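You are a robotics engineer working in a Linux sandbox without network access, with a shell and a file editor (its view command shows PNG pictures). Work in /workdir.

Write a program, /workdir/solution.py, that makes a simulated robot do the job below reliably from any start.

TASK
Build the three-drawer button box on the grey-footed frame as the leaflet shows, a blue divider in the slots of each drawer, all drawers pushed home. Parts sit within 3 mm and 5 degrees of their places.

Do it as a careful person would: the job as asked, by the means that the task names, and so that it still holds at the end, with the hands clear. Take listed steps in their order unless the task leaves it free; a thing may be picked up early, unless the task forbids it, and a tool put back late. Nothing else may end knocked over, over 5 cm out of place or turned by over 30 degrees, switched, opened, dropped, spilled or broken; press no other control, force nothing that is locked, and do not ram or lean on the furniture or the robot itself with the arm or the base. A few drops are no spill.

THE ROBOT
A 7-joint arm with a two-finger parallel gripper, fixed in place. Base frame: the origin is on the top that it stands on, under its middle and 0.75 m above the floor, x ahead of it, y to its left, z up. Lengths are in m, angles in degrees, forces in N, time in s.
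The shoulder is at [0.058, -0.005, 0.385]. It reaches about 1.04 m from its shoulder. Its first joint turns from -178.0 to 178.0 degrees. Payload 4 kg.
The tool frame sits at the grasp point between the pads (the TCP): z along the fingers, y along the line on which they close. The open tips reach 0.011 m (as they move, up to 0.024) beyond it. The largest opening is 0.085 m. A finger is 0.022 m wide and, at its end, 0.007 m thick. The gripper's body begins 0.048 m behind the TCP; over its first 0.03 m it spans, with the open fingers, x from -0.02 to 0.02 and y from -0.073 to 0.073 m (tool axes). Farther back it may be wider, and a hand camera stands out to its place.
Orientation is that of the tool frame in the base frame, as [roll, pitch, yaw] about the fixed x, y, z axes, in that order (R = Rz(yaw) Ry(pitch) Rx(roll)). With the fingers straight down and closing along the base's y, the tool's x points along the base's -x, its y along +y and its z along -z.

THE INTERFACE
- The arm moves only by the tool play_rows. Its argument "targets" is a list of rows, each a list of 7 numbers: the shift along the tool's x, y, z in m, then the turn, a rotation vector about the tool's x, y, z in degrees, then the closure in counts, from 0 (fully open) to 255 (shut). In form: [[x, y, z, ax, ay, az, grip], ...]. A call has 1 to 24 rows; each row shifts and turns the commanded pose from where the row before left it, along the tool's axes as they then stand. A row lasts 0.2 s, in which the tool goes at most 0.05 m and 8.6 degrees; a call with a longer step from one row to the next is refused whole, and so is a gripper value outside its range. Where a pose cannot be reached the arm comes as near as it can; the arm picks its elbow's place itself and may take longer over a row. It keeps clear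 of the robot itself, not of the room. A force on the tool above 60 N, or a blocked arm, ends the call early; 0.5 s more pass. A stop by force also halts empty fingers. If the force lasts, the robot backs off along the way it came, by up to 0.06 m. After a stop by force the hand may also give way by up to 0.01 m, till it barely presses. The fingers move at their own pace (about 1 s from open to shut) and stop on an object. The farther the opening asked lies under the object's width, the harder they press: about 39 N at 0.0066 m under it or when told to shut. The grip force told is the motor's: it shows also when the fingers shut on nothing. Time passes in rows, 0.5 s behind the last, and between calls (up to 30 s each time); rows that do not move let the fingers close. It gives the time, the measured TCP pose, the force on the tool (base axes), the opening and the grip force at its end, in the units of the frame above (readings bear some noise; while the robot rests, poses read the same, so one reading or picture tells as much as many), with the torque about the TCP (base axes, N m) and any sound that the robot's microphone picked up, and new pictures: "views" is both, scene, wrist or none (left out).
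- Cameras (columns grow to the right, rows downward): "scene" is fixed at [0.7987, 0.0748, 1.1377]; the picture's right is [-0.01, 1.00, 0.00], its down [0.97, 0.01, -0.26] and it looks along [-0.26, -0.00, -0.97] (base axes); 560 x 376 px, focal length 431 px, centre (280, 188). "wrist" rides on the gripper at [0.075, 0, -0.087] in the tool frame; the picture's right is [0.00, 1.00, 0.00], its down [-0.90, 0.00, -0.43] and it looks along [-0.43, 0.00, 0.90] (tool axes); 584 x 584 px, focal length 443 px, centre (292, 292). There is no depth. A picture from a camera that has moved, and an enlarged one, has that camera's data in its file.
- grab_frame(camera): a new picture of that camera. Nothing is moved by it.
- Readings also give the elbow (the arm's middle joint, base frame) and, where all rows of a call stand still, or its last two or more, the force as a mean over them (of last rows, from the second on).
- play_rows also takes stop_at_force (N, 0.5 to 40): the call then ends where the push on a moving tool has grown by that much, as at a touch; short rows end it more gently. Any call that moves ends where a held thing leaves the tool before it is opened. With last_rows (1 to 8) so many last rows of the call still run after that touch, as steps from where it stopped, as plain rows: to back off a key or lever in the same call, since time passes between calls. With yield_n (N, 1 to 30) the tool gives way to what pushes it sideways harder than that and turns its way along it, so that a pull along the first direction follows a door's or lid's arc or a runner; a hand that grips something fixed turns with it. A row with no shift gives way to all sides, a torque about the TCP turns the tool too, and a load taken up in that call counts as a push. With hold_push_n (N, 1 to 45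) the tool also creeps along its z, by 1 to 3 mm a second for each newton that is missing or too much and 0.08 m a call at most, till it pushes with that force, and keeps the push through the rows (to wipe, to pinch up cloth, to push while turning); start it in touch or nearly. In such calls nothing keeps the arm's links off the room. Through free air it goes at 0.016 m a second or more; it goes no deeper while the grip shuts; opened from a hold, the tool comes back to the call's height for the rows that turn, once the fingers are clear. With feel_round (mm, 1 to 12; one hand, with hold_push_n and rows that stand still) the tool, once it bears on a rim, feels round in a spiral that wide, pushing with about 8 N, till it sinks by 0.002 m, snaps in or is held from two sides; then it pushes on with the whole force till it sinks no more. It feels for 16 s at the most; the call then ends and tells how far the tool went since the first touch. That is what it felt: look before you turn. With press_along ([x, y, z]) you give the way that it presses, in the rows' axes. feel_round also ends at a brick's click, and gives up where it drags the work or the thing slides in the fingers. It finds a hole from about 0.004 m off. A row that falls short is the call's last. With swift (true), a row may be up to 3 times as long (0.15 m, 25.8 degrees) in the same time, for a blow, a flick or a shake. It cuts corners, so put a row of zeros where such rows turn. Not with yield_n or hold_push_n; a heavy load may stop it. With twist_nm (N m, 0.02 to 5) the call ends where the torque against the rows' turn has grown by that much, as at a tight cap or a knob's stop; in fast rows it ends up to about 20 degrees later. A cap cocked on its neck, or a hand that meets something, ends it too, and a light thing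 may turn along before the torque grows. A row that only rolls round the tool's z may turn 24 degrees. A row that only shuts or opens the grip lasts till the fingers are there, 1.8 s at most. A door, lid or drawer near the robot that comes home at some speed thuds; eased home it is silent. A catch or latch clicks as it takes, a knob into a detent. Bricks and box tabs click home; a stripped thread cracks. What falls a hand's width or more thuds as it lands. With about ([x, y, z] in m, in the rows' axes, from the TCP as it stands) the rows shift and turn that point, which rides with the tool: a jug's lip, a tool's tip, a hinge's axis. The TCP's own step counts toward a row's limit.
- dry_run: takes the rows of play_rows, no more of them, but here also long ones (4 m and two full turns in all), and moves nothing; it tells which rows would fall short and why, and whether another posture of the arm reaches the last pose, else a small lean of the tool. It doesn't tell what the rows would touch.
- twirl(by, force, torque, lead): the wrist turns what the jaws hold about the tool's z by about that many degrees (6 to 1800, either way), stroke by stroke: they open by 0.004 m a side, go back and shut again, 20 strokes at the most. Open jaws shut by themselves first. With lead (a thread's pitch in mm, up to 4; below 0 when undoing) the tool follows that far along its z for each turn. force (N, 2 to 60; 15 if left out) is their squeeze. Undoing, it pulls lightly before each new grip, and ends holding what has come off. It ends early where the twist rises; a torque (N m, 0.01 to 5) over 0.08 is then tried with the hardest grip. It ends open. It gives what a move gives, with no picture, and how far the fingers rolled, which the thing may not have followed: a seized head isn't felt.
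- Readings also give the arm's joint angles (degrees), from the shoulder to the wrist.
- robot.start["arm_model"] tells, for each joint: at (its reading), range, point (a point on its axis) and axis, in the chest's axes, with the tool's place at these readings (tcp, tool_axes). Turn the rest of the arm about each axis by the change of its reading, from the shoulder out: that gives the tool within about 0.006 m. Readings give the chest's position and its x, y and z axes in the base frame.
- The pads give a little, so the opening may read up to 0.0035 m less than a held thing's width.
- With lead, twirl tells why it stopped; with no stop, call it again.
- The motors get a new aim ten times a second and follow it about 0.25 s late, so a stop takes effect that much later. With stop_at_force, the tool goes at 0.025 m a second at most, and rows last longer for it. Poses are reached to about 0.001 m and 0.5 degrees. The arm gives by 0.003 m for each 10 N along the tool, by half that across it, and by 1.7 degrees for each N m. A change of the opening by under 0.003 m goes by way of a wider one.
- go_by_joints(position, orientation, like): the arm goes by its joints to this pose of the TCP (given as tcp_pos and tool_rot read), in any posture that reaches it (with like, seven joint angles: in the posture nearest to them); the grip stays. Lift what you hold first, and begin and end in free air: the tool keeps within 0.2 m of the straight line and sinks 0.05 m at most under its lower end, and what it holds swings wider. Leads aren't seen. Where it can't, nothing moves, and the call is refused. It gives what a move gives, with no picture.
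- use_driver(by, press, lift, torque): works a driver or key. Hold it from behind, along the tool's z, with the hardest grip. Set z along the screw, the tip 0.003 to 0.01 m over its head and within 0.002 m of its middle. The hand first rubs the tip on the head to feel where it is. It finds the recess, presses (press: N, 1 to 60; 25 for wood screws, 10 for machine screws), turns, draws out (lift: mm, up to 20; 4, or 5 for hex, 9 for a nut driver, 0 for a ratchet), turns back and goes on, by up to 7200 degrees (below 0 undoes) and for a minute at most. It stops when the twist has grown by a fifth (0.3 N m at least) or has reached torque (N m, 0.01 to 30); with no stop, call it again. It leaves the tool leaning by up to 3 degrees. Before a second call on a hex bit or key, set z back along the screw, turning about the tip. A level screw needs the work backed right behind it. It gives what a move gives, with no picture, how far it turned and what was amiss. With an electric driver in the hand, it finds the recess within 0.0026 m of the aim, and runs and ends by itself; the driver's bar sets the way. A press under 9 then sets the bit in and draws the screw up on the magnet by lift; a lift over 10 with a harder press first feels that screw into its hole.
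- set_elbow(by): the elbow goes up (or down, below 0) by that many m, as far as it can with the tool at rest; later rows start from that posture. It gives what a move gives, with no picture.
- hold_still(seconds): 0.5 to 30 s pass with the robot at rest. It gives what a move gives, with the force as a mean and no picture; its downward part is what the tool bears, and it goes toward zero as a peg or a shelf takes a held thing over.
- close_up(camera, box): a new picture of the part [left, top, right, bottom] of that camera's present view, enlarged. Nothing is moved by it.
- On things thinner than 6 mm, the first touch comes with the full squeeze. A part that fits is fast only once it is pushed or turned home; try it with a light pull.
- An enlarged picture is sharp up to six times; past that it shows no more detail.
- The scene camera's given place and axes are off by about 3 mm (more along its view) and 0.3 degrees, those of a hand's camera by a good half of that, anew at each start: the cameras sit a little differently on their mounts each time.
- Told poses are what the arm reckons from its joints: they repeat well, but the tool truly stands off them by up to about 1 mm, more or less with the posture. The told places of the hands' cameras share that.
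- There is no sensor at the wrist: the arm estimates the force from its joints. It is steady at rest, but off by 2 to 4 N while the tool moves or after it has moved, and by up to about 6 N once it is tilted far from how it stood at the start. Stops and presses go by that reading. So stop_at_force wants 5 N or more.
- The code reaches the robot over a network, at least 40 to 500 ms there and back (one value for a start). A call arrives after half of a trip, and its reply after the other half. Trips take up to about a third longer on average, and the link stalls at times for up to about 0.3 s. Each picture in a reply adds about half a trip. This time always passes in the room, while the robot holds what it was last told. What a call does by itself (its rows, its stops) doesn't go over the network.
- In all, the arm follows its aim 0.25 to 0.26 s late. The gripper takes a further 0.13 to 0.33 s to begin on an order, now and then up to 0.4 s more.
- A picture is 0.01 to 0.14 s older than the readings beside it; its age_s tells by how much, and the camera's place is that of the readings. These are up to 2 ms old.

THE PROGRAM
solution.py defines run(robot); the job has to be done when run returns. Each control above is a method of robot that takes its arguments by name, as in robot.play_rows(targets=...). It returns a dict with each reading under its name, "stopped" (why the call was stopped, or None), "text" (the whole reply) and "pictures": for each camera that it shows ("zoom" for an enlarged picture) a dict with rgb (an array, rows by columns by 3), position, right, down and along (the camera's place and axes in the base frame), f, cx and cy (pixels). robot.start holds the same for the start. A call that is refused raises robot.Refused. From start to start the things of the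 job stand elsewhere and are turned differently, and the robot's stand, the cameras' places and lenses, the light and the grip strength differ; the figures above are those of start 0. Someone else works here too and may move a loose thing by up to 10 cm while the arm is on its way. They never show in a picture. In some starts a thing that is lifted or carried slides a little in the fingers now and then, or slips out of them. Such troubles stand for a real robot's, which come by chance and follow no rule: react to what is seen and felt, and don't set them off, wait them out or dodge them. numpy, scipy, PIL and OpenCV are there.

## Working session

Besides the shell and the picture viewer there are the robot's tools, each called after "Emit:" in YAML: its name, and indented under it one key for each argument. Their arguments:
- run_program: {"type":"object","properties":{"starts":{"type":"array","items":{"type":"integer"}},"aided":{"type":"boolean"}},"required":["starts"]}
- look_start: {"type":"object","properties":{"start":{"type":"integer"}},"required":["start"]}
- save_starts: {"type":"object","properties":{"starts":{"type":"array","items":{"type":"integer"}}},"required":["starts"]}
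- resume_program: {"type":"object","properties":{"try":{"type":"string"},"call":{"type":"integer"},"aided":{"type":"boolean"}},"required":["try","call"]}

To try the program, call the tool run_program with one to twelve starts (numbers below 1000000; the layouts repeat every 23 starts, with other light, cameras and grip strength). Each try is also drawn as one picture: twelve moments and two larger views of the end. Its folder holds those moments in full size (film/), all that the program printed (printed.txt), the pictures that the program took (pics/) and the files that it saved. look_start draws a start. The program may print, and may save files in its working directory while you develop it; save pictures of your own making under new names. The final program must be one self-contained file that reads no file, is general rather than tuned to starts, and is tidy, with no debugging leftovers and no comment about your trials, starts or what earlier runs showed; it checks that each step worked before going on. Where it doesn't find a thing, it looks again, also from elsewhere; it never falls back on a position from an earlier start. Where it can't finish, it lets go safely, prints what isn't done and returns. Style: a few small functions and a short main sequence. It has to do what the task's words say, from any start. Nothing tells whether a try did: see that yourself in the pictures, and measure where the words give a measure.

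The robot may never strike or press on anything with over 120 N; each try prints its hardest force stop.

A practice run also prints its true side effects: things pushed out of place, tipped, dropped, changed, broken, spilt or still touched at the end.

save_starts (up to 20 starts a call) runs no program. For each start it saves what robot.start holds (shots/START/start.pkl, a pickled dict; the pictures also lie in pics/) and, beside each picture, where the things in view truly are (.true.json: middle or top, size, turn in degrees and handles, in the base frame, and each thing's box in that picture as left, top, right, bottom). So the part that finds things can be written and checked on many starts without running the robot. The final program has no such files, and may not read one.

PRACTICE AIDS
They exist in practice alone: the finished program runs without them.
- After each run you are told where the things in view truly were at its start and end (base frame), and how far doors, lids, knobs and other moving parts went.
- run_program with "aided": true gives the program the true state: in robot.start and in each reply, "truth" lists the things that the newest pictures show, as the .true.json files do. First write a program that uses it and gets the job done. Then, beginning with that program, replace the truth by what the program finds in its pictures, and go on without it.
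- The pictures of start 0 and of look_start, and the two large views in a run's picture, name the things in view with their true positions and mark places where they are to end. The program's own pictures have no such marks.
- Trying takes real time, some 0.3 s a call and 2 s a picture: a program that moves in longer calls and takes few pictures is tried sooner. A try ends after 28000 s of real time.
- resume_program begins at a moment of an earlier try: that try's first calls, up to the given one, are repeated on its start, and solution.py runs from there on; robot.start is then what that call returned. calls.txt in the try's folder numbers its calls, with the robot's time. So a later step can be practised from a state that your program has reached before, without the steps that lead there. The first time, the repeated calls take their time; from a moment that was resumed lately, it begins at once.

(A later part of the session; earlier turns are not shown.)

```bash
cd /workdir && cat src/b_vision.py
```

```text
# ---------------------------------------------------------------- fitting shapes to pictures

RESTING = np.array([50, 50, 2, 0.3, 0.3, 50])       # how far a fit may stray from its guess, per axis
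FALLEN = np.array([50, 50, 50, 20, 20, 20])         # the same for a thing that may lie at a slant,
KNOWN = np.array([2, 2, 0.3, 0.1, 0.1, 0.5])        # for one that has just been measured,
SLIDING = np.array([1, 1e-3, 1, 1e-3, 0.5, 1e-3])   # for a part that slides between the pads,
FIRM = np.array([1e-3, 5, 1e-3, 1, 1e-3, 0.5])      # and for one that doesn't, in the tool's axes
GOOD = 0.65                                         # share of a thing's edge points that a sound fit matches


def sample(image, pixels):
    return cv2.remap(image, pixels.astype(np.float32), None, cv2.INTER_LINEAR)


def colour_levels(yellow):
    """The yellowness of grey things, and that above which a pixel is wood."""
    level = cv2.threshold(np.uint8(np.clip(128 + 128 * yellow, 0, 255)), 0, 1, cv2.THRESH_OTSU)[0] / 128 - 1
    return np.median(yellow[yellow <= level + 0.01]), level


class Camera:
    """A camera at a pose, with the things known to be in its way."""

    def __init__(self, picture, where, blockers=()):
        self.eye, self.to_camera, self.blockers = where[:3, 3], inv(where), list(blockers)
        self.focal, self.centre = picture['f'], np.array([picture['cx'], picture['cy']]) - 0.5
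        self.size = np.array(picture['rgb'].shape[1::-1])

    def project(self, points):
        local = apply(self.to_camera, points)
        return local[..., :2] / np.maximum(local[..., 2:], 1) * self.focal + self.centre

    def scale(self, point):
        """Pixels per mm at that point."""
        return self.focal / norm(point - self.eye)

    def outline(self, thing):
        """Which pixels lie within the thing's outline."""
        vertices = apply(thing.pose, [vertex for box in thing.boxes for vertex in itertools.product(*box.T)])
        hull = cv2.convexHull(np.int32(16 * self.project(vertices)))
        return cv2.fillConvexPoly(np.zeros(self.size[::-1], np.uint8), hull, 1, shift=4) > 0

    def visible(self, thing, others=(), stride=1):
        """The thing's edge points that are in plain view, and their directions."""
        points, directions = (part[::stride] for part in thing.edges or edge_points(thing.kind))
        points, directions = apply(thing.pose, points), directions @ thing.pose[:3, :3].T
        pixels = self.project(points)
        seen = ((pixels > 4) & (pixels < self.size - 5)).all(1)
        for blocker in others if thing.edges else (thing, *self.blockers, *others):
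            seen[seen] = ~blocker.hides(points[seen], self.eye)
        return points[seen], directions[seen]

    def sight(self, thing, pivot, others=(), stride=1):
        """The visible edge points as pixels, normals, and pixel motion per mm and degree about the pivot."""
        points, directions = self.visible(thing, others, stride)
        pixels = self.project(points)
        along = self.project(points + 0.1 * directions) - pixels
        normals = along[:, ::-1] * [-1, 1] / (norm(along, axis=1, keepdims=True) + 1e-9)
        axes = pivot[:3, :3].T
        moves = [*axes, *(np.radians(np.cross(axis, points - pivot[:3, 3])) for axis in axes)]
        return pixels, normals, np.stack([(self.project(points + 0.01 * m) - pixels) / 0.01 for m in moves], 2)


class View(Camera):
    """A camera with its picture, held as brightness and yellowness."""

    def __init__(self, picture, where, blockers=(), levels=None):
        super().__init__(picture, where, blockers)
        red, green, blue = cv2.split(cv2.GaussianBlur(np.log(picture['rgb'].astype(np.float32) + 12), (0, 0), 0.7))
        self.image, self.fields = np.dstack([(red + green + blue) / 3, (red + green) / 2 - blue]), {}
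        self.levels = levels or colour_levels(self.image[..., 1])

    @property
    def blue(self):
        return self.image[..., 1] < self.levels[0] - 0.2

    def edge_field(self, blur):
        """Edge direction at each pixel as a doubled-angle vector, spread over about so many pixels."""
        level = max(0, round(2 * np.log2(blur / 0.7)))
        if level not in self.fields:
            dx, dy = (cv2.Sobel(self.image, -1, *order) / 8 for order in ((1, 0), (0, 1)))
            field = np.dstack([(dx * dx - dy * dy).sum(2), (2 * dx * dy).sum(2)])
            field /= norm(field, axis=2, keepdims=True) + 0.025 ** 2
            field = cv2.GaussianBlur(field, (0, 0), 0.7 * 2 ** (level / 2))
            self.fields[level] = field / (norm(field, axis=2, keepdims=True) + 0.7 * 2 ** (-level / 3))
        return self.fields[level]

    def nearest_edges(self, pixels, normals, reach):
        """Distance along each normal to the nearest clear edge in the picture, and its contrast."""
        steps = np.arange(-reach - 1.5, reach + 1.51, 0.5)
        line = pixels[:, None] + steps[:, None] * normals[:, None]
        profile = sum(sample(self.image, line + k * normals[:, None, ::-1] * [-1, 1]) for k in (-1.5, 0, 1.5)) / 3
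        slope = norm(profile[:, 2:] - profile[:, :-2], axis=2)
        before, here, after, steps = slope[:, :-2], slope[:, 1:-1], slope[:, 2:], steps[2:-2]
        merit = ((here > before) & (here >= after)) * np.minimum(here, 0.06) * np.exp(-1.4 * (steps / reach) ** 2)
        best = np.arange(len(pixels)), merit.argmax(1)
        fine = 0.25 * (before - after)[best] / np.minimum((before - 2 * here + after)[best], -1e-9)
        return steps[best[1]] + np.clip(fine, -0.5, 0.5), here[best] * (merit[best] > 0)


def shifted(thing, pivot, motion):
    return thing.at(pivot @ pose(motion[:3], motion[3:]) @ inv(pivot) @ thing.pose)


def strides(thing, step):
    """Shifts and turns that move the thing's edges by about that step."""
    return step * np.repeat([1, 120 / np.ptp(thing.boxes, (0, 1)).max()], 3)


def scan(view, thing, pivot, reach, step, others=()):
    """Tries a grid of motions about the pivot; gives the best score and its match."""
    pixels, normals, motion = view.sight(thing, pivot, others, 3 if step > 3 else 1)
    if len(pixels) < 8:
        return 0, thing
    counts = np.round(reach / strides(thing, step) + 0.3).astype(int)
    grid = np.array(list(itertools.product(*[np.arange(-n, n + 1) for n in counts]))) * strides(thing, step)
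    tried = pixels + (grid @ motion.reshape(-1, 6).T).reshape(len(grid), -1, 2)
    wanted = np.c_[normals[:, 0] ** 2 - normals[:, 1] ** 2, 2 * normals[:, 0] * normals[:, 1]]
    field = view.edge_field(0.6 * step * view.scale(thing.middle))
    scores = sample(field, tried).reshape(len(grid), -1) @ wanted.ravel() / (len(pixels) + 8)
    return scores.max(), shifted(thing, pivot, grid[scores.argmax()])


def polish(view, thing, pivot, slack, others=()):
    """Fits all six axes to the nearest edges; the result tells its share and surplus of matched edge points,
    among those that the free axes can move."""
    total, tolerance = np.zeros(6), max(1, 0.4 * view.scale(thing.middle))
    for reach in np.array([4, 3, 3, 2.5, 2.5, 2, 2, 2]) * tolerance:
        fitted = shifted(thing, pivot, total)
        pixels, normals, motion = view.sight(fitted, pivot, others)
        rate = np.einsum('ni,nij->nj', normals, motion)
        telling = norm(rate * slack, axis=1) > 0.1 * slack.max() * view.scale(thing.middle)
        if telling.sum() < 20:
            fitted.share, fitted.surplus, fitted.count = 0, -np.inf, 0
            return fitted
        miss, contrast = view.nearest_edges(pixels, normals, reach)
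        weight = np.clip(contrast / 0.04 - 0.25, 0, 1) / (1 + (3 * miss / reach) ** 2) ** 2
        total += np.linalg.solve(rate.T * weight @ rate + np.diag(1 / slack ** 2),
                                 rate.T @ (weight * miss) - total / slack ** 2)
    contrast = (contrast * (abs(miss) < tolerance))[telling]
    fitted.share, fitted.surplus = np.mean(contrast > 0.015), np.sum(np.clip(contrast / 0.05, 0, 1) - 0.45)
    fitted.count = len(contrast)
    return fitted


def locate(view, thing, reach, others=(), slack=RESTING, pivot=None):
    """Coarse-to-fine fit of a thing that is within that reach (three shifts, three turns) of its pose."""
    reach, step = np.array(reach, float), max(reach) / 4
    pivot = pose(thing.middle) if pivot is None else pivot
    finest = max(0.5, 1.2 / view.scale(thing.middle))
    while step > 1.2 * finest:
        thing = scan(view, thing, pivot, reach, step, others)[1]
        reach, step = np.minimum(reach, strides(thing, 1.5 * step)), step / 2.5
    return polish(view, scan(view, thing, pivot, reach, finest, others)[1], pivot, slack, others)


def locate_fallen(view, thing, others=()):
    """Fits a thing that may lie at a slant: by turns its place in the picture, and its depth and slant."""
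    step, pivot = 5, pose(thing.middle)
    pivot[:3, :3] = Rotation.align_vectors([view.eye - thing.middle], [(0, 0, 1)])[0].as_matrix()
    while step > max(0.5, 1 / view.scale(thing.middle)):
        for counts in 2 * [(2, 2, 0, 0, 0, 2), (0, 0, 4, 3, 3, 0)]:
            thing = scan(view, thing, pivot, strides(thing, step) * counts, step, others)[1]
        step /= 1.7
    return polish(view, thing, pivot, FALLEN, others)


def guesses(view, spot, rests, others, reach, count):
    """The best rough matches near a spot on the table among things at rest, each tried at every yaw."""
    turned = [thing.at(pose((*spot[:2], 0), (0, 0, yaw)) @ thing.pose) for thing in rests for yaw in range(0, 360, 15)]
    found = [scan(view, t, pose(t.middle), (reach, reach, 0, 0, 0, 6), min(reach / 7, 6), others) for t in turned]
    return [thing for _, thing in sorted(found, key=lambda pair: -pair[0])[:count]]


def identify(view, spot, rests, others=(), reach=30):
    """The best fit near a spot among things that stand upright."""
    fine = min(2 * reach / 7, 12)
    fits = [locate(view, guess, strides(guess, fine) * [1, 1, 0, 0, 0, 1], others)
            for thing in rests for guess in guesses(view, spot, [thing], others, reach, 4)]
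    return max(fits, key=lambda t: t.surplus)
```

```bash
cd /workdir && cat src/c_survey.py src/d_arm.py
```

```text
# ---------------------------------------------------------------- finding things on the table

CELL = 8
GRID = np.stack(np.meshgrid(np.arange(-500, 1200, CELL), np.arange(-900, 1100, CELL), [0.0]), -1)[:, :, 0]
LEANING = pose((0, -76, 0), (-30, 0, 0))                    # the leaflet, about its middle
BOX_SLANTS = [apply(spin(yaw), (slant, 0, 0)) for slant in (11, 24) for yaw in range(0, 360, 45)]
DIVIDER_SLANTS = [(0, 30, 0), (0, 50, 0), (0, 70, 0), (0, 90, 0), (14, 90, 14), (-14, 90, -14)]


def materials(view):
    """Per pixel: how much it looks like wood, like something grey, like something blue, and like an edge."""
    yellow, (grey, level) = view.image[..., 1], view.levels
    maps = np.dstack([yellow >= level, yellow < level, np.clip(grey - yellow - 0.1, 0, 0.3), norm(view.edge_field(1), axis=2)])
    return cv2.GaussianBlur(maps.astype(np.float32), (0, 0), 0.4 * CELL * view.scale(view.eye * [1, 1, 0]))


def table_maps(view, height):
    """The materials as they lie on a level plane at that height."""
    return cv2.split(sample(materials(view), view.project(GRID + [0, 0, height])))


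def around(cells, inner, outer):
    """Mean of a map over a ring about each cell."""
    steps = np.arange(-(outer // CELL), outer // CELL + 1) * CELL
    radius = np.hypot(steps, steps[:, None])
    kernel = ((radius >= inner) & (radius <= outer)).astype(np.float32)
    return abs(cv2.filter2D(cells, -1, kernel / kernel.sum(), borderType=cv2.BORDER_CONSTANT))


def peaks(score, least, count):
    top = (score >= cv2.dilate(score, np.ones((13, 13)))) & (score > least)
    return list(GRID[top][np.argsort(-score[top])[:count]])


def box_spots(view, height=25):
    wood, grey, _, edges = table_maps(view, height)
    return peaks(around(grey, 0, 56) ** 3 * around(wood, 80, 112) * around(edges, 40, 72) ** 0.5, 0.04, 12)


def divider_spots(view):
    wood, _, blue, _ = table_maps(view, 25)
    return peaks(around(blue, 0, 56) * around(wood, 0, 96), 0.0005, 4)


def find_leaflet(view):
    """The leaning sheet: print within its outline and wood along its foot and sides."""
    _, grey, _, edges = table_maps(view, 130)
    spots = peaks(around(grey * edges, 0, 136) * around(grey, 0, 136) ** 2, 0, 3)
    cells = np.vstack([GRID[::2, ::2][norm(GRID[::2, ::2] - spot, axis=2) < 200] for spot in spots])[:, None]
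    wood, grey, _, edges = cv2.split(materials(view))
    printed = cv2.GaussianBlur(grey * edges, (0, 0), 20 * view.scale(spots[0]))
    inside = [(x, 0, z) for x in np.linspace(-195, 195, 9) for z in np.linspace(15, 290, 7)]
    outside = [(x, 0, -15) for x in range(-200, 201, 40)] + [(x, 0, z) for x in (-225, 225) for z in range(15, 200, 40)]
    best = []
    for yaw in range(0, 360, 5):
        rest = spin(yaw) @ LEANING
        ray = view.eye - cells[:, 0]
        facing = np.clip(-ray @ rest[:3, 1] / norm(ray, axis=1), 0, 1)
        score = facing * (sample(printed - 0.1 * grey - wood, view.project(cells + apply(rest, inside))).sum(1)
                          + sample(0.5 * wood - printed, view.project(cells + apply(rest, outside))).sum(1))
        best.append((score.max(), pose(cells[score.argmax(), 0]) @ rest))
    return locate(view, Thing('leaflet', max(best, key=lambda pair: pair[0])[1]), (24, 24, 0, 0, 0, 6))


def has_foot(view, frame):
    """Whether there is grey foot, not wood, beside the walls of a frame."""
    rim = apply(frame.pose, [(x, y, 0.2) for x in (-67, 67) for y in range(-36, 37, 8)])
    yellow = sample(view.image, view.project(rim)[None])[0, ~frame.hides(rim, view.eye), 1]
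    return 2 * np.sum(yellow < np.mean(view.levels)) > len(yellow)


def blue_only(view, known):
    """The view with all edges blurred away but those of blue things that aren't known yet."""
    blue = functools.reduce(lambda rest, thing: rest & ~view.outline(thing.grown(2)), known, view.blue)
    keep = cv2.GaussianBlur(cv2.dilate(np.float32(blue), np.ones((13, 13))), (0, 0), 3)
    smooth, result = cv2.GaussianBlur(view.image, (0, 0), 12), copy.copy(view)
    result.image, result.fields = smooth + keep[..., None] * (view.image - smooth), {}
    return result


def blueness(view, thing):
    inside = view.outline(thing)
    return np.sum(view.blue & inside) / (inside.sum() + 1)


def plausible(view, fit):
    return fit.corners[:, 2].min() > -25 and (fit.kind != 'divider' or blueness(view, fit) > 0.7)


def settled(view, fit, others):
    """A fallen part's fit, or a level one on the table or the rack if that suits the view about as well.
    A lying divider's cut corners tell which edge is its foot."""
    up, ray = fit.pose[2, :3], fit.middle - view.eye
    level = fit.turned(Rotation.align_vectors([up], [np.eye(3)[abs(up).argmax()] * np.sign(max(up, key=abs))])[0]
                       .as_rotvec(degrees=True))
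    drops = level.corners[:, 2].min() - np.array([0, 6, 18] if fit.kind == 'divider' else [0])
    levels = [locate(view, level.at(moved(level.pose, -ray * drop / ray[2])), (3, 3, 0, 0, 0, 2), others) for drop in drops]
    best = max(levels + [fit], key=lambda t: t.share - 0.08 * (t is fit))
    flipped, tilt = best.turned((180, 0, 0)), best.pose[2, 2]
    if fit.kind == 'divider' and (tilt < 0 if abs(tilt) > 0.9 else blueness(view, flipped) > blueness(view, best)):
        best.pose = flipped.pose
    return best


def identify_fallen(view, spot, kind, others, reach):
    """The best fit near a spot for a part that lies flat or at a slant."""
    part = Thing(kind, pose())
    slants, height = (DIVIDER_SLANTS, 9) if kind == 'divider' else (BOX_SLANTS, 0)
    rests = [part.turned(slant).resting((0, 0, height)) for slant in slants]
    fits = [locate_fallen(view, guess, others) for guess in guesses(view, spot, rests, others, reach, 8)]
    return settled(view, max(fits, key=lambda t: (plausible(view, t), t.surplus)), others)


# ---------------------------------------------------------------- measuring the part in the hand

def strip_marks(view, tool):
    """A held divider shows edge-on as a blue strip. Gives the rows of its ends and of its crease, NaN where unseen."""
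    columns = np.arange(-24, 25) + int(view.centre[0])
    weight = np.clip(view.levels[0] - view.image[:, columns, 1] - 0.13, 0, 0.1)
    rows, line = np.arange(len(weight)), weight @ columns / (weight.sum(1) + 1e-9)
    slope = np.gradient(sample(view.image, np.c_[line, rows][None])[0], axis=0)
    slope = norm(slope - cv2.blur(slope, (1, 15)), axis=1)
    front, back = view.project(apply(tool, [(11, 0, 20), (-11, 0, -12)]))[:, 1].astype(int)
    bare = rows[weight.sum(1) < 0.1]
    top, bottom = bare[bare < front].max(initial=-1), bare[bare > back].min(initial=len(rows))
    inner = rows[top + 9:front - 30]
    crease = inner[slope[inner].argmax()] if slope[inner].max(initial=0) > 0.02 else np.nan
    return np.array([top + 0.5 if 0 <= top < front - 1 else np.nan,
                     bottom - 0.5 if back + 1 < bottom < len(rows) else np.nan, crease])


def slid_divider(view, held, tool, others):
    """The least slide in the fingers that accounts for the divider's marks, unless two of them are where they were.
    The crease is faint and easily mistaken, so it counts only if it nearly agrees."""
    corners, marks = np.array(list(itertools.product((0,), (54.3, -54.3), (38, 3)))), strip_marks(view, tool)
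    if any(thing.hides(apply(held.pose, corners[1::2]), view.eye).any() for thing in others):
        corners[1::2], marks[2] = corners[::2], np.nan

    def slid(slide):
        return shifted(held, tool, (slide[0], 0, slide[1], 0, slide[2], 0))

    def misses(slide):
        rows = view.project(apply(slid(slide).pose, corners))[:, 1]
        top, bottom, crease = [rows.min(), rows.max(), rows[::2].min()] - marks
        return np.array([top, bottom, 3 * np.tanh(crease / 3)])

    if np.sum(abs(misses(np.zeros(3))) < 1.5) >= 2:
        return held
    fit = slid(least_squares(lambda slide: np.r_[np.nan_to_num(misses(slide)), slide / (3, 6, 3)], np.zeros(3)).x)
    if fit.error(held.pose) > 10:
        raise Slid('the divider has moved in the fingers')
    return fit


def slid_box(view, held, tool, others):
    """The small slide in the fingers that accounts for a box part's traced edges, if enough of them show."""
    fit = polish(view, held, tool, SLIDING, others)
    if fit.count < 35:
        return held
    if fit.share < 0.65:
        fit = max((locate(view, shifted(held, tool, (0, 0, sunk, 0, turn, 0)), (2, 0, 2, 0, 1, 0), others, SLIDING, tool)
                   for sunk in (0, 3, 6) for turn in (-2, 0, 2)), key=lambda t: t.surplus - t.error(held.pose) / 3)
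        if fit.share < 0.78 or fit.error(held.pose) > 7:
            raise Slid(f'the {held.kind} has moved in the fingers')
    return fit


def traced(view, thing):
    """The thing with only the edges that the view shows clearly, each moved to just where it shows."""
    points, directions = view.visible(thing)
    pixels, normals, _ = view.sight(thing, pose())
    miss, contrast = view.nearest_edges(pixels, normals, 2.5)
    points, clear = apply(view.to_camera, points), (contrast > 0.025) & (abs(miss) < 2)
    points[:, :2] += miss[:, None] * normals * points[:, 2:] / view.focal
    edges = apply(inv(view.to_camera @ thing.pose), points[clear]), directions[clear] @ thing.pose[:3, :3]
    return Thing(thing.kind, thing.pose, thing.boxes, edges)


def in_hand(view, held, tool, others):
    """Where the held part is. A slide counts if it is too large for noise and suits the part's edges as well."""
    divider = held.kind == 'divider'
    firm = locate(view, held, (0, 3 * divider, 0, 0, 0, 0), others, FIRM, tool)
    slid = (slid_divider if divider else slid_box)(view, firm, tool, others)
    if slid.error(firm.pose) < (1.3 if divider else 0.6):
        return firm
    slid = polish(view, slid, tool, FIRM, others)
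    return slid if slid.share > firm.share - 0.06 else firm

# ---------------------------------------------------------------- the arm

SHOULDER = np.array([58, -5, 385.0])
UPPER_ARM, FOREARM, WRIST = 420.8, 314.4, 309.5
MOUNT = pose((75, 0, -87), (0, -25.49, 0)) @ spin(90)       # the wrist camera in the tool frame
PLAY = 15                                                   # how much wider than a part the fingers open
STILL = np.zeros(6)


def pointing(position, direction, lean=0):
    """Fingers down, the camera side facing that direction, and the fingertips leaning toward it."""
    return pose(position, (0, 0, direction)) @ pose(turn=(180, 0, 0)) @ pose(turn=(0, lean, 0))


def hand(tool, width=18, inner=None):
    """The gripper, its camera and the wrist at that tool pose and opening."""
    half = width / 2
    inner = half if inner is None else inner
    return Thing('hand', tool, block((-11, 11), (inner, half + 15), (-16, min(24, 27.6 - width / 5)), 'y')
                 + block((-20, 20), (inner, half + 34), (-38, -16), 'y')
                 + block((-20, 20), (inner, max(64, half + 34)), (-56, -38), 'y') + block((-20, 20), (-64, 64), (-95, -56))
                 + block((-56, 40), (-45, 45), (-360, -90)) + block((40, 102), (-45, 45), (-170, -90))
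                 + block((40, 102), (-22, 22), (-170, -78)))


def wrist_of(tool):
    """From the shoulder to the middle of the wrist."""
    return apply(tool, (0, 0, -WRIST)) - SHOULDER


def facing_of(tool):
    return heading(tool[:3, 1]) + 90


def posture(tool):
    """Roughly the joint angles that reach a tool pose with the elbow up."""
    wrist = wrist_of(tool)
    span, bearing = np.clip(norm(wrist), 200, 730), heading(wrist)
    elbow = np.arccos((span ** 2 - UPPER_ARM ** 2 - FOREARM ** 2) / (2 * UPPER_ARM * FOREARM))
    shoulder = np.arccos(wrist[2] / norm(wrist)) - np.arcsin(FOREARM * np.sin(elbow) / span)
    fingers = (spin(-bearing) @ tool)[:3, 2]
    bend = wrap(np.degrees(np.arctan2(fingers[0], fingers[2]) - shoulder - elbow))
    return np.array([bearing, np.degrees(shoulder), 0, np.degrees(elbow), 0, bend, wrap(facing_of(tool) - bearing)])


def strain(tool):
    """How near a tool pose is to the arm's limits; infinite where it is beyond them."""
    span, joints, lean = norm(wrist_of(tool)), posture(tool), np.degrees(np.arccos(min(1, -tool[2, 2])))
    room = np.array([(span - 262) / 60, (724 - span) / 50, (105 - abs(joints[5])) / 20,
                     (158 - lean / 2 - abs(joints[6])) / 35])
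    return np.inf if room.min() < 0 else 2 * (np.clip(1 - room, 0, 1) ** 2).sum()


def within_reach(tool):
    """The tool pose, moved toward or away from the shoulder as far as the arm needs."""
    wrist = wrist_of(tool)
    radius = np.sqrt(max(np.clip(norm(wrist), 262, 724) ** 2 - wrist[2] ** 2, 0))
    return moved(tool, (*(wrist[:2] * (radius / norm(wrist[:2]) - 1)), 0))


def route(start, end):
    """Tool poses along a straight line, turning the way round that the last joint allows."""
    first, last = posture(start), posture(end)
    turn = last[6] - first[6] + wrap(last[0] - first[0])
    tilt = offset(spin(turn) @ start, end)[3:]
    shift = end[:3, 3] - start[:3, 3]
    count = int(max(norm(shift) / 36, np.hypot(turn, norm(tilt)) / 7.5)) + 1
    return [pose(start[:3, 3] + s * shift, (0, 0, s * turn)) @ moved(start, -start[:3, 3]) @ pose(turn=s * tilt)
            for s in np.arange(count + 1) / count]


class Arm:
    """The robot's controls, with its newest readings."""

    def __init__(self, robot):
        self.robot, self.closure, self.lens = robot, 0, robot.start['pictures']['wrist']
        self.note(robot.start)
        self.levels = {camera: View(picture, pose()).levels for camera, picture in robot.start['pictures'].items()}
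        pads = locate(View(self.lens, MOUNT), Thing('pads', pose()), (7, 7, 9, 0, 0, 0), slack=np.repeat([5, 1e-3], 3))
        self.mount = inv(pads.pose) @ MOUNT     # where the camera truly sits, by how it sees the open fingers

    def note(self, reply):
        self.tool = pose(1000 * np.array(reply['tcp_pos']))
        self.tool[:3, :3] = Rotation.from_euler('xyz', reply['tool_rot'], degrees=True).as_matrix()
        self.width, self.joints = 1000 * reply['gripper_width'], np.array(reply['joint angles'])
        self.elbow = 1000 * np.array(reply['elbow'])
        return reply

    def play(self, rows, **options):
        """Runs rows of shift and turn; gives the last reply, whose 'stopped' tells of an early end."""
        for first in range(0, len(rows), 24):
            targets = [[*map(float, row / [1000, 1000, 1000, 1, 1, 1]), self.closure] for row in rows[first:first + 24]]
            reply = self.note(self.robot.play_rows(targets=targets, **options))
            if reply['stopped']:
                break
        return reply

    def rows(self, poses, step):
        """Rows through the poses; a pose given twice makes a pause."""
        rows = []
        for start, end in zip([self.tool, *poses], poses):
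            way = offset(start, end)
            count = int(max(norm(way[:3]) / step, norm(way[3:]) / min(8, step))) + 1
            stops = [start @ pose(way[:3] * k / count, way[3:] * k / count) for k in range(count + 1)]
            rows += [offset(a, b) for a, b in zip(stops, stops[1:])]
        return rows

    def follow(self, *poses, step=45):
        stopped = self.play(self.rows(poses, step) + [STILL])['stopped']
        if stopped or norm(offset(self.tool, poses[-1])[:3]) > 25:
            raise Trouble(stopped or 'the arm did not get there')

    def glide(self, path):
        """Follows a long path in stages. The elbow swings out to the side as the hand turns, and is raised again."""
        stage = [path[0]]
        for count, where in enumerate(path, 1):
            stage.append(where)
            if abs(posture(where)[6] - posture(stage[0])[6]) > 40 or count == len(path):
                self.follow(*stage)
                stage = [where]
                if abs(apply(spin(-heading(wrist_of(self.tool))), self.elbow - SHOULDER)[1]) > 75:
                    self.note(self.robot.set_elbow(by=0.3))

    def settle(self, goal):
        """Takes out what is left of the way to a near goal."""
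        for _ in range(3):
            if abs(offset(self.tool, goal) / [2, 2, 3, 1, 1, 1]).max() > 0.12:
                self.follow(goal, goal)

    def ease(self, *poses, step=2.5, force=8):
        """Moves gently through the poses and stops at a touch; gives how far short it ended."""
        self.play(self.rows(poses, step) + [STILL], stop_at_force=force)
        return norm(offset(self.tool, poses[-1])[:3])

    def grip(self, width):
        closure = int(np.clip(255 - 3 * width, 0, 255))
        if closure != self.closure:
            self.closure = closure
            self.play([STILL])

    def release(self):
        if self.closure == 255:
            self.grip(max(self.width, 3) + PLAY)

    def swing(self, goal):
        """Goes by the joints, high in free air, and ends with the elbow up and the wrist unwound."""
        try:
            self.note(self.robot.go_by_joints(
                position=(goal[:3, 3] / 1000).tolist(), like=posture(goal).tolist(),
                orientation=Rotation.from_matrix(goal[:3, :3]).as_euler('xyz', degrees=True).tolist()))
        except self.robot.Refused:
            self.glide([within_reach(where) for where in route(self.tool, goal)])

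    def view(self, camera, box=None):
        """A new picture, or an enlarged part of one."""
        if box is None:
            picture = self.play([STILL], views=camera)['pictures'][camera]
        else:
            picture = self.robot.close_up(camera=camera, box=box)['pictures']['zoom']
        where = self.tool @ self.mount
        if camera == 'scene':
            where = pose(1000 * np.asarray(picture['position']))
            axes = np.array([picture['right'], picture['down'], picture['along']])
            where[:3, :3] = Rotation.from_matrix(axes.T).as_matrix()
        return View(picture, where, [hand(self.tool, self.width)], self.levels[camera])
```

```bash
cd /workdir && cat src/e_plan.py
```

```text
# ---------------------------------------------------------------- planning

Wall = collections.namedtuple('Wall', 'middle along shifts depths side width', defaults=(0, 3))
Grasp = collections.namedtuple('Grasp', 'cost opened closed roll width opening dip', defaults=(0,))    # the tool in the part's frame
Target = collections.namedtuple('Target', 'host seat pull', defaults=(0,))  # a drawer goes in `pull` short of its seat
Plan = collections.namedtuple('Plan', 'cost part grasp target', defaults=(np.inf, None, None, None))

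# Walls to pinch: the middle of the edge, its direction, shifts along it, depths of the fingertips, the side to come from.
FRAME_WALLS = [Wall((x, y, 50), 90 * (y == 0), (0, 22 if y else 15), (34, 22)) for x, y in ((58, 0), (-58, 0), (0, 58.5))]
WALLS = {
    'frame': FRAME_WALLS,
    'base': FRAME_WALLS,
    'tray': [Wall((x, y, 26), 90 * (y == 0), (0, 20), (18,)) for x, y in ((58, 0), (-58, 0), (0, 58.5), (0, -58.5))],
    'drawer': [Wall((0, -56.5, 43), 0, (37, 34), (23, 17)), Wall((0, 56.5, 43), 0, (24,), (23,)),
               Wall((53.5, 0, 43), 90, (0, 25), (23,)), Wall((-53.5, 0, 43), 90, (0, 25), (23,))],
    'divider': [Wall((0, 0, 38), 90, (0, 20, 32), (21, 14, 9)),
                *(Wall((side / 60, 0, 19), 90, (0, 15), (5.2,), side, 38) for side in (90, -90))],
}


@functools.cache
def grasps(kind):
    """Ways to pinch a part. For more reach the hand may lean along the wall, or across it, which tips the part up
    as the fingers close. A lying divider can be taken by its two long edges, or scooped up where it overhangs."""
    found, part = [], Thing(kind, pose())
    for wall in WALLS[kind]:
        for shift, depth, turn, lean in itertools.product(sorted({*wall.shifts, *np.negative(wall.shifts)}), wall.depths,
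                                                          (0, 180), (0, 15, -15, 30, -30, 45, -45)):
            pinch = (pose(wall.middle, (0, 0, wall.along)) @ pose(turn=(wall.side, 0, 0))
                     @ pose((shift, 0, -depth / 2), (0, 0, turn)))
            tool = pointing((0, 0, -depth / 2), 0, lean)
            tool = moved(tool, (-14 * tool[0, 2], 0, 11 * abs(tool[2, 0]) - 24 * tool[2, 2]))
            if hand(pinch @ tool, wall.width + PLAY, wall.width / 2 + 1).grown((2, 0, 2)).gap([part]) < 0.2:
                continue
            cost = abs(lean) / 15 + abs(abs(shift) - wall.shifts[0]) / 20 + (wall.depths[0] - depth) / 4
            cost += 1.5 * (shift * np.cos(np.radians(turn)) > 20)       # the camera would look past its end
            plain = Grasp(cost, pinch @ tool, pinch @ tool, 0, wall.width, wall.width + PLAY)
            found.append(plain)
            for roll in (10, -10, 20, -20, 28, -28) * (not wall.side):
                opened = pinch @ pose(turn=(roll, 0, 0)) @ tool
                tips_up = (opened @ inv(plain.closed))[2, 3] > 0 or kind == 'divider'
                if tips_up and hand(opened, plain.opening).gap([part]) > 1.5:
                    found.append(plain._replace(cost=cost + abs(roll) * 0.6, opened=opened, roll=abs(roll)))
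            for roll in (45, -45) * (kind == 'divider' and depth == 14):
                found.append(plain._replace(cost=cost + 5, opened=pose(turn=(0, roll, 0)) @ plain.closed, opening=35, dip=19))
    return sorted(found, key=lambda grasp: grasp.cost)


def approach(part, grasp):
    """Tool poses that lead to a grasp. To scoop, one finger goes in under the overhanging edge and lifts it."""
    tool = part.pose @ grasp.opened
    low = raised(tool, -grasp.dip)
    return [*2 * [moved(low, 18 * part.pose[:3, 2])], low, low, tool] if grasp.dip else [tool]


def effort(tool, opening, things):
    """How awkward it is to come down to a tool pose among those things; infinite where it can't be done."""
    cost = strain(tool) + strain(raised(tool, 60)) if tool[2, 2] < -0.6 else np.inf
    if cost == np.inf:
        return cost
    gap = min(hand(raised(tool, height), opening, 1.5).gap(things) for height in (0, 60, 130))
    return cost + 10 / gap if gap > 2 else np.inf


def picking_effort(job, part, grasp):
    *before, tool = approach(part, grasp)
    things = job.things(part)
    if before and (abs(part.pose[2, 0]) < 0.99 or any(hand(t, grasp.opening).gap(things) < -1 for t in before[1:3])):
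        return np.inf
    return effort(tool, grasp.opening, things)


def goal_of(target):
    return target.seat if target.host is None else target.host.pose @ target.seat


def entry_of(target):
    return goal_of(target) @ pose((0, -target.pull, 0))


def placing_effort(job, part, tool, width, target):
    """Effort of putting a part on a target, with the tool at that pose in the part's frame."""
    ends = [entry_of(target), goal_of(target)] if target.pull else [goal_of(target)]
    cost = max(effort(end @ tool, width + PLAY, job.things(part)) for end in ends) + (30 - target.pull) / 10 * (target.pull > 0)
    others = job.things(part, *job.stack * (target.host is not None))
    return cost if cost < np.inf and part.at(entry_of(target)).gap(others) > 3 else np.inf


def targets_for(job, kind):
    """The ways in which a part of that kind can go onto the box."""
    host = job.stack[-1] if kind == 'divider' else job.top_frame
    turns = (0, 180) if kind in ('divider', 'tray') else (0,)
    pulls = (30, 15, 4) if kind == 'drawer' else (0,)
    return [Target(host, pose(SEATS[kind], (0, 0, turn)), pull) for turn in turns for pull in pulls]


def picks(job, part):
    """The grasps by which a part can be taken as it lies, each with its cost."""
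    for grasp in grasps(part.kind):
        cost = grasp.cost + picking_effort(job, part, grasp)
        if cost < np.inf:
            yield Plan(cost, part, grasp)


def best_transfer(job, starts, targets):
    """The cheapest plan that goes on from one of the picks, given by rising grasp cost, to one of the targets."""
    best = Plan()
    for cost, part, grasp, _ in starts:
        if grasp.cost > best.cost:
            break
        for target in targets if cost < best.cost else ():
            plan = Plan(cost + placing_effort(job, part, grasp.closed, grasp.width, target), part, grasp, target)
            best = cheapest([best, plan])
    return best


def cheapest(plans):
    return min([Plan(), *plans], key=lambda plan: plan.cost)


@contextlib.contextmanager
def supposing(part, where):
    here, part.pose = part.pose, where
    yield
    part.pose = here


def direct_plan(job, kind):
    return cheapest(best_transfer(job, picks(job, part), targets_for(job, kind)) for part in job.loose if part.kind == kind)


def overhang_plan(job, kind):
    """A plan that lays a fallen divider on the rack with its top edge overhanging, where it can be scooped up."""
    seats = [job.fixed['rack'].pose @ spin(yaw) @ pose((side - 25, 0, 23), (0, 90, 0)) @ spin(turn)
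             for yaw, side in zip((0, 90, 180, 270), (58, 40, 58, 40)) for turn in (0, 180)]
    plans = []
    for part, seat in itertools.product([t for t in job.loose if t.kind == kind == 'divider'], seats):
        plan = best_transfer(job, picks(job, part), [Target(None, seat)])
        with supposing(part, raised(seat, -3.5)):
            plans.append(plan._replace(cost=plan.cost + cheapest(p for p in picks(job, part) if p.grasp.dip).cost))
    return cheapest(plans)


def free_spots(job, part):
    """A few spots of bare table, apart from each other, with room for the part; the handiest first."""
    cells = GRID[::2, ::2][around(job.wood, 0, 88)[::2, ::2] > 0.95]
    awkward = abs(norm((cells - SHOULDER)[:, :2], axis=1) - 480) + norm(cells - job.stack[0].middle, axis=1) / 3
    things, spots = job.things(part, job.fixed['table']), []
    room = 40 if part.kind == 'divider' else 12
    for spot in cells[np.argsort(awkward)]:
        if len(spots) < 5 and all(norm(spot - other) > 70 for other in spots):
            if all(part.at(spin(yaw)).resting(spot).gap(things) > room for yaw in (0, 45, 90, 135)):
                spots.append(spot)
    return spots


def rests_for(job, part):
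    """Targets that stand a part on bare table."""
    return [Target(None, part.at(spin(yaw)).resting(spot).pose) for spot in free_spots(job, part) for yaw in range(0, 360, 45)]


def detour_plan(job, kind):
    """A plan that sets down the part itself, a neighbour or the bare base elsewhere, so that the step can be done."""
    def cost_with(part, where):
        with supposing(part, where):
            return direct_plan(job, kind).cost

    movable = sorted((t for t in job.loose if t.kind != 'divider'), key=lambda t: norm(t.middle - job.stack[0].middle))
    in_the_way = [t for t in movable if cost_with(t, raised(t.pose, 2000)) < np.inf]
    for part in in_the_way + [t for t in job.loose if t.kind == kind] + job.stack * (job.done == 0):
        starts, plans = list(picks(job, part)), []
        for target in rests_for(job, part) * bool(starts):
            plan = best_transfer(job, starts, [target])
            if plan.part is not None and sum(p.cost < np.inf for p in plans) < 6:
                plans.append(plan._replace(cost=plan.cost + cost_with(part, target.seat)))
        if cheapest(plans).part is not None:
            return cheapest(plans)
    return Plan()


def clear_height(job, path, doubt=0):
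    """The path, lifted where the hand or its load would otherwise pass close to something.
    What can be moved counts as larger by the doubt."""
    things = [t if t in job.fixed.values() else t.grown(doubt) for t in job.things(job.held)]
    margin = 12 if job.held is None else 20
    for floor in range(int(min(p[2, 3] for p in path)), 520, 12):
        lifted = [within_reach(raised(p, max(0, floor - p[2, 3]))) for p in path]
        if all(job.gap_at(p, things) > margin for p in lifted):
            return lifted
    raise Trouble('no free way')


def viewpoint(job, thing, tool):
    """A pose a little above the tool pose, and turned like it, that gives a good view of the thing."""
    def cost(where):
        camera = Camera(job.arm.lens, where @ MOUNT, job.carried_at(where))
        _, normals, motion = camera.sight(thing, pose(thing.middle), job.things(thing, job.held), 2)
        rate = np.einsum('ni,nij->nj', normals, motion)
        spread = np.sqrt(np.trace(inv(rate.T @ rate + np.diag(RESTING ** -2))))
        cut_off = np.mean(abs(camera.project(thing.grown(8).corners) - camera.centre).max(1) > camera.centre.min())
        return 3 * spread + 60 / (len(rate) + 1) + 3 * cut_off + norm(where[:3, 3] - tool[:3, 3]) / 150

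    level = spin(facing_of(tool))
    spots = [within_reach(moved(tool, apply(level, shift))) for shift in
             itertools.product((-90, -45, 0, 45), (-100, -50, 0, 50, 100), (35, 65, 100, 150))]
    things = job.things(job.held)
    free = [s for s in spots if posture(s)[5] < 108
            and min(job.gap_at(s, things), job.gap_at(s, [thing.grown((60, 60, 0))])) > 15]
    return min(free, key=cost, default=within_reach(raised(tool, 200)))
```

```bash
cd /workdir && cat src/f_job.py
```

```text
# ---------------------------------------------------------------- looking

class Job:
    """What is known of the table: fixed things, loose parts, the box so far, and the part in the hand."""

    def __init__(self, robot):
        self.arm, self.loose, self.stack = Arm(robot), [], []
        self.fixed = {kind: Thing(kind, pose()) for kind in ('stand', 'table')}
        self.held = self.grip = self.plan = self.dropped = self.wood = None
        self.rests = []         # where the held part is set down if it doesn't go onto the box
        self.box_seen = False
        self.misses = 0         # how often the present step's part has been tried in its seat

    @property
    def done(self):
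        return max(0, len(self.stack) - 1)

    @property
    def top_frame(self):
        return [t for t in self.stack if t.kind in ('base', 'frame')][-1]

    @property
    def known(self):
        return self.loose + self.stack * self.box_seen

    def things(self, *without):
        return [t for t in [*self.fixed.values(), *self.loose, *self.stack] if t not in without]

    def carried_at(self, tool):
        return [hand(tool, max(18, self.arm.width))] + ([] if self.held is None else [self.held.at(tool @ self.grip)])

    def gap_at(self, tool, things):
        return min(carried.gap(things) for carried in self.carried_at(tool))

    def missing(self):
        needed = collections.Counter(STEPS[self.done:] + [self.done] * (not self.box_seen))
        return needed - collections.Counter(t.kind for t in [*self.loose, self.held] if t)

    def move(self, thing, where):
        """Takes a thing's new pose; a frame of the box takes the whole box along."""
        thing.pose = where
        if thing in self.stack:
            for part, place in zip(self.stack, PLACES):
                part.pose = where @ pose(place - PLACES[self.stack.index(thing)])

    def add(self, thing):
        if thing.kind == self.done:
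            self.stack, self.box_seen = self.stack or [Thing('base', thing.pose)], True
            self.move(self.stack[0], thing.pose)
        else:
            self.loose.append(thing)

    def forget(self, thing):
        if thing in self.stack:
            self.box_seen = False
        self.loose = [t for t in self.loose if t is not thing]


def close_up(job, camera, view, spot):
    half = int(min(125 * view.scale(spot), view.size.min() / 2 - 1))
    u, v = np.clip(view.project(spot), half, view.size - half - 1).astype(int).tolist()
    close = job.arm.view(camera, [u - half, v - half, u + half, v + half])
    close.blockers = view.blockers
    return close


def levelled(thing, height):
    return thing.at(pose((*thing.pose[:2, 3], height), (0, 0, heading(thing.pose[:3, 0]))))


def search_boxes(job, camera, view):
    """Identifies what stands at each likely spot, until no box part is missing."""
    frame, tray, drawer = (Thing(kind, pose()) for kind in ('frame', 'tray', 'drawer'))
    box = Thing(job.done, pose((0, 0, 8)))
    spots = box_spots(view)
    if job.done and not job.box_seen:
        spots = [job.stack[0].middle] + box_spots(view, job.stack[-1].middle[2] * 0.7) + spots
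    for spot in spots:
        if set(job.missing()) - {'divider'} and all(norm((t.middle - spot)[:2]) > 60 for t in job.known):
            close = close_up(job, camera, view, spot + (0, 0, 25))
            found = identify(close, spot, [frame, tray, drawer, box], job.known, reach=36)
            if found.kind in ('frame', 0):
                found = identify(close, found.middle, [box if has_foot(close, found) else frame], job.known, reach=12)
            if found.share > GOOD and found.kind in job.missing():
                job.add(levelled(found, 8 * (found.kind == job.done)))


def search_dividers(job, camera, view):
    """Picks the dividers out of each blue spot; the three standing ones tell where their rack is."""
    for spot in divider_spots(view):
        if 'divider' not in job.missing():
            return
        close = close_up(job, camera, view, spot + (0, 0, 25))
        while 'divider' in job.missing():
            dividers = [t for t in job.known if t.kind == 'divider']
            blue = blue_only(close, dividers)
            found = identify(blue, spot, [Thing('divider', pose((0, 0, 6)))], job.known, reach=66)
            rest = levelled(found, 6)
            if 'rack' in job.fixed:
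                fallen = identify_fallen(blue, spot, 'divider', job.known, reach=66)
                if plausible(blue, fallen) and fallen.surplus > found.surplus + 10:
                    found = rest = fallen
            if found.share < 0.5 or found.surplus < 10:
                break
            job.add(rest)
            if len(dividers) == 2 and 'rack' not in job.fixed and not job.done:
                middle = np.mean([t.middle for t in dividers + [rest]], 0) * (1, 1, 0)
                job.fixed['rack'] = Thing('rack', pose(middle, (0, 0, heading(rest.pose[:3, 0]))))


def search_dropped(job, camera, view):
    """Looks for a box part at a slant, below where it left the hand."""
    if job.dropped is not None and job.dropped.kind in set(job.missing()) - {'divider'}:
        spot = job.dropped.middle * (1, 1, 0)
        found = identify_fallen(close_up(job, camera, view, spot + (0, 0, 25)), spot, job.dropped.kind, job.known, 66)
        if found.share > GOOD and found.surplus > 40 and plausible(view, found):
            job.add(found)


def wall_behind(leaflet, rack):
    """The room's wall is just behind the leaflet's prop, and runs along the table as the rack does."""
    yaw = heading(leaflet.pose[:3, 0])
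    yaw += wrap(4 * (heading(rack.pose[:3, 0]) - yaw)) / 4
    return Thing('wall', pose(leaflet.middle * (1, 1, 0), (0, 0, yaw)))


def park(job, turn, lean):
    """Draws the arm in toward its stand, clear of the scene camera's view, with the wrist camera looking out."""
    arm = job.arm
    bearing = np.clip(heading(1000 * np.array(arm.robot.start['pictures']['scene']['position']) - SHOULDER) + turn, -100, 70)
    goal = pointing(apply(spin(bearing), (360, 0, 450)) + SHOULDER * (1, 1, 0), bearing, lean)
    if arm.tool[2, 3] < 360:
        arm.follow(within_reach(raised(arm.tool, 360 - arm.tool[2, 3])))
    if hand(goal, arm.width).gap(job.fixed.values()) > 30:
        arm.swing(goal)


def survey(job):
    """Looks for everything that is missing, with both cameras and from one place after another."""
    for place in [None] * bool(job.stack) + [(0, 25), (-50, 35), (50, 35), (0, 55), (0, 0)]:
        if place:
            park(job, *place)
        else:
            travel(job, within_reach(raised(job.arm.tool, 140)))
        for camera in ('scene', 'wrist') if place else ('wrist', 'scene'):
            view = job.arm.view(camera)
            view.blockers = job.carried_at(job.arm.tool)
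            if camera == 'scene' and place:
                job.wood = table_maps(view, 0)[0]
                leaflet = find_leaflet(view)
                if leaflet.share > GOOD:
                    job.fixed['leaflet'] = leaflet.grown(8)
            for search in (search_boxes, search_dropped, search_dividers):
                search(job, camera, view)
            if 'leaflet' in job.fixed and 'rack' in job.fixed:
                job.fixed['wall'] = wall_behind(job.fixed['leaflet'], job.fixed['rack'])
            if not job.missing() and 'leaflet' in job.fixed:
                return


def look(job):
    """A wrist view, with the held part measured anew in it, since it may slide in the fingers."""
    view, tool, part = job.arm.view('wrist'), job.arm.tool, job.held
    if part is not None:
        if job.arm.width < 1:
            raise Trouble('the hand is empty')
        fit = in_hand(view, part.at(tool @ job.grip), tool, job.things())
        if fit.count and fit.share < 0.4:
            raise Slid(f'the {part.kind} cannot be made out in the fingers')
        part.pose, job.grip = fit.pose, inv(tool) @ fit.pose
        view.blockers.append(fit.grown(1))
    return view


def refresh(job, view, things, reach, slack=RESTING):
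    """Measures anew those of the things that the view shows well."""
    for thing in things:
        fit = locate(view, thing, (reach, reach, 0, 0, 0, 2), job.things(thing), slack)
        if fit.share > GOOD and fit.surplus > 25:
            thing.pose = fit.pose


def refresh_drawer(job, view, drawer):
    """Measures the box's top drawer anew. If it has come out, it counts as a loose part again."""
    home, out = (locate(view, drawer, (1.5, reach, 0, 0, 0, 2), job.things(drawer), KNOWN, drawer.pose) for reach in (1.5, 24))
    if out.share > max(GOOD, home.share + 0.1) and out.error(drawer.pose) > 3:
        drawer.pose = out.pose
        job.loose.append(job.stack.pop())
        raise Trouble('the drawer has come out')
    refresh(job, view, [drawer], 1.5, KNOWN)


def sight(job, thing, tool, doubt=(100, 100, 0)):
    """Goes to look at a thing with the hand turned as at that tool pose, and measures it.
    A drawer of the box is found by way of its frame."""
    travel(job, viewpoint(job, thing, tool), doubt)
    view, outer = look(job), job.top_frame if thing in job.stack else thing
    perched = thing.kind == 'divider' and thing.gap(job.stack) > 5      # it may stand on the rack, or on the table
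    fit = locate(view, outer, (16, 16, 12 * perched, 0, 0, 7), job.things(outer))
    if thing in job.loose and (fit.share < 0.85 or not thing.upright):
        fallen = settled(view, locate_fallen(view, fit, job.things(thing)), job.things(thing))
        fit = fallen if fallen.share > fit.share + 0.1 or not thing.upright else fit
    if fit.share < GOOD or not (fit.upright or plausible(view, fit)):
        job.forget(thing)
        raise Trouble(f'the {thing.kind} is not where it was')
    job.move(outer, fit.pose)
    if thing is not outer:
        refresh_drawer(job, view, thing)
    refresh(job, view, [t for t in job.things(thing, *job.stack) if t.kind in ('frame', 'drawer', 'tray', 'rack')], 10)
    return view


# ---------------------------------------------------------------- handling

DITHERS = [(0, 0, 0), (0, 0, 0), (0.8, 0, 0), (-0.8, 0, 0), (0, -0.8, 0)]     # added to the aim, try by try


def travel(job, goal, doubt=0, down=True):
    """Goes up, across just clear of everything, and down to the goal, or else stays above it."""
    job.arm.glide(clear_height(job, route(job.arm.tool, goal), doubt))
    if down:
        job.arm.follow(goal, goal)


def pinch(job, part, grasp):
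    """Closes the fingers on a part; gives the part as it should then be."""
    arm, (*before, tool) = job.arm, approach(part, grasp)
    travel(job, [*before, tool][0], down=False)
    arm.grip(grasp.opening)
    feel = 4 * (grasp.width > 3)        # beside a flat divider, the fingertips feel for what it lies on
    if arm.ease(*before, raised(tool, -feel), step=5) > 3 + 1.5 * feel:
        raise Trouble(f'the fingers met something on the way to the {part.kind}')
    if feel:
        arm.follow(raised(arm.tool, 1.2))
    miss = offset(tool, arm.tool) * (1, 0, 1, 0, 1, 0)
    arm.grip(0)
    job.forget(part)
    if not 0.9 * grasp.width - 1.2 < arm.width < grasp.width + 2.5 + (grasp.roll + grasp.dip) / 3:
        raise Trouble(f'the fingers did not close on the {part.kind} as they should')
    return part.at(arm.tool @ inv(grasp.closed @ pose(miss[:3], miss[3:])))


def unwind(job, tool):
    """Takes the twist out of the arm, if it has grown, on the way to high above a tool pose."""
    arm = job.arm
    if abs(arm.joints[2]) > 50 or abs(arm.joints[4]) > 90:
        arm.follow(within_reach(raised(arm.tool, 360 - arm.tool[2, 3])))
        arm.swing(within_reach(raised(tool, 360 - tool[2, 3])))


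def fetch(job, plan):
    """Pinches the plan's part, notes how it shows in the fingers, and lifts it off."""
    arm, part, grasp, believed = job.arm, plan.part, plan.grasp, plan.part.pose
    unwind(job, part.pose @ grasp.opened)
    sight(job, part, raised(part.pose @ grasp.opened, 20))
    if part.error(believed) > 35 or picking_effort(job, part, grasp) == np.inf:
        raise Trouble(f'the {part.kind} lies otherwise than it seemed')
    fit = pinch(job, part, grasp)
    if part.kind != 'divider':
        view, slack = arm.view('wrist'), FIRM + SLIDING * (0.5 + grasp.roll / 8)
        fit = locate(view, fit, (0, 2, 0, 0, 0, 0), job.things(part), FIRM, arm.tool)
        fit = traced(view, locate(view, fit, (1.5, 0, grasp.roll / 8, 0, 0, 0), (), slack, arm.tool))
    job.held, job.plan, job.grip, part.edges = part, plan, inv(arm.tool) @ fit.pose, fit.edges
    job.rests = [plan.target] * (plan.target.host is None)
    if part.kind != 'divider' and part.upright and part.corners[:, 2].min() < 5:
        job.rests.append(Target(None, part.pose))
        job.wood[norm((GRID - part.middle)[..., :2], axis=2) < 90] = 1
    arm.follow(raised(arm.tool, 20), step=8)


def let_go(job, where):
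    part, job.held = job.held, None
    part.pose, part.edges = where, None
    job.arm.release()
    if part in job.stack:
        job.box_seen = True
    else:
        job.loose.append(part)


def resting_place(job):
    """Where the held part can be set down: as planned, where it came from, on a bare spot, or straight below."""
    part, below = job.held, job.held.at(job.arm.tool @ job.grip)
    start = [Plan(0, part, job.plan.grasp._replace(closed=inv(job.grip)))]
    for targets in [*([rest] for rest in job.rests), rests_for(job, part)]:
        plan = best_transfer(job, start, targets)
        if plan.part is not None:
            return plan.target.seat
    return below.resting(below.middle * (1, 1, 0)).pose


def set_down(job):
    """Lowers the held part until it bears, allowing that it may hang low in the fingers, and lets go."""
    place = resting_place(job)
    travel(job, raised(place, 45) @ inv(job.grip), (0, 0, 45), down=False)
    job.arm.ease(raised(place, -1) @ inv(job.grip), step=4, force=10)
    let_go(job, place)


def way_in(kind, target):
    """Offsets from the seat, in the axes of the host, through which a part goes home.
    A close-fitting part goes in tilted, its low end first and then against its wall, which makes room for the other."""
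    out = -target.pull
    if kind == 'drawer':
        return [pose((-2.3, out, 54), (0, 4, 0)), *2 * [pose((-2.3, out, 45.5), (0, 4, 0))],
                *2 * [pose((0.9, out, 45.5), (0, 4, 0))], pose((1.2, out, 39)), pose((0, out, 30)), pose((0, out, 2)),
                *3 * [pose((0, 0.8, 2))], pose((0, 0.8, -1))]
    if kind == 'divider':
        return [pose((0, -3, 46), (-5, 0, 0)), *2 * [pose((0, -3, 37), (-5, 0, 0))],
                *2 * [pose((0, 0.7, 37), (-5, 0, 0))], pose((0, 1, 32)), pose((0, 0.7, -1))]
    return [pose((0, 0, 13)), pose((0, 0, -1))]


def insert(job, target):
    """Lowers the held part into its seat, sliding a drawer home, and checks that it sits there."""
    arm, part, way = job.arm, job.held, way_in(job.held.kind, target)

    def tool_at(step):
        return target.host.pose @ pose(DITHERS[job.misses % len(DITHERS)]) @ step @ target.seat @ inv(job.grip)

    sight(job, target.host, raised(tool_at(way[0]), -10))
    travel(job, raised(tool_at(way[0]), 4))
    refresh(job, look(job), [target.host], 3, KNOWN)
    arm.settle(tool_at(way[0]))
    arm.ease(*map(tool_at, way[1:]))
    job.misses += 1
    look(job)
    if part.error(goal_of(target)) > 3.5:
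        raise Trouble(f'the {part.kind} did not go home')


def in_place(job, part, target):
    """Whether the part that was let go is seen to sit in its place."""
    view = sight(job, part, job.arm.tool, 0)
    if part.kind in ('drawer', 'divider'):
        refresh(job, view, [target.host], 3, KNOWN)
    free, seated = (polish(view, part.at(p), p, KNOWN, job.things(part)) for p in (part.pose, goal_of(target)))
    if seated.share > free.share - 0.05:    # seen nearly edge-on, a part fits several poses alike
        part.pose = seated.pose
    return part.error(goal_of(target)) < 2.8


def install(job):
    """Puts the held part onto the box, in the handiest way that its grip allows."""
    part, width = job.held, job.plan.grasp.width
    target = min(targets_for(job, part.kind), key=lambda t: placing_effort(job, part, inv(job.grip), width, t))
    insert(job, target)
    let_go(job, part.pose)
    if not any(in_place(job, part, target) for _ in range(2)):
        raise Trouble(f'the {part.kind} is not in its place')
    job.forget(part)
    job.stack.append(part)
    job.misses = 0


def choose_plan(job, kind):
    """The most direct plan there is for a step. If there is none, its parts are looked at again from close by."""
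    for planner in (direct_plan, detour_plan, overhang_plan):
        plan = planner(job, kind)
        if plan.part is not None:
            return plan
    for part in [t for t in job.loose if t.kind == kind]:
        sight(job, part, pointing(part.middle, heading(part.middle - SHOULDER), 15))
    raise Trouble(f'no way to take a {kind} to the box')


def attempt(job, kind):
    """One go at a step of the leaflet: its part is put in, or something is set down to make that possible."""
    if job.missing():
        survey(job)
    if not job.box_seen or 'rack' not in job.fixed:
        raise Trouble('the grey-footed frame or the rack is not to be seen')
    if job.held is None:
        fetch(job, choose_plan(job, kind))
    if job.plan.target.host is not None and job.held.kind == kind:
        install(job)
    else:
        set_down(job)


def recover(job, put_back):
    """Gets the hand clear, and sets a held part down if asked to."""
    arm = job.arm
    if job.held is not None and arm.width < 1:
        job.dropped, job.held = job.held.at(arm.tool @ job.grip), None
    if job.held is None:
        arm.release()
    arm.follow(clear_height(job, [arm.tool])[0], step=10)
    if put_back and job.held is not None:
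        set_down(job)


def build(job):
    """Works through the steps; a part that has slid, or missed its seat three times, is gripped anew."""
    goes, trouble = collections.Counter(), None
    while job.done < len(STEPS) and goes[job.done] < 14:
        goes[job.done] += 1
        try:
            if trouble:
                recover(job, put_back=isinstance(trouble, Slid) or job.misses % 3 == 0 < job.misses)
            trouble = attempt(job, STEPS[job.done])
        except Trouble as error:
            print(f'Step {job.done + 1}: {error}')
            trouble = error


def run(robot):
    job = Job(robot)
    build(job)
    with contextlib.suppress(Trouble):
        recover(job, put_back=True)
    with contextlib.suppress(Trouble):
        job.arm.follow(within_reach(raised(job.arm.tool, 100)))
    if job.done < len(STEPS):
        print('Not done:', ', '.join(STEPS[job.done:]))
```

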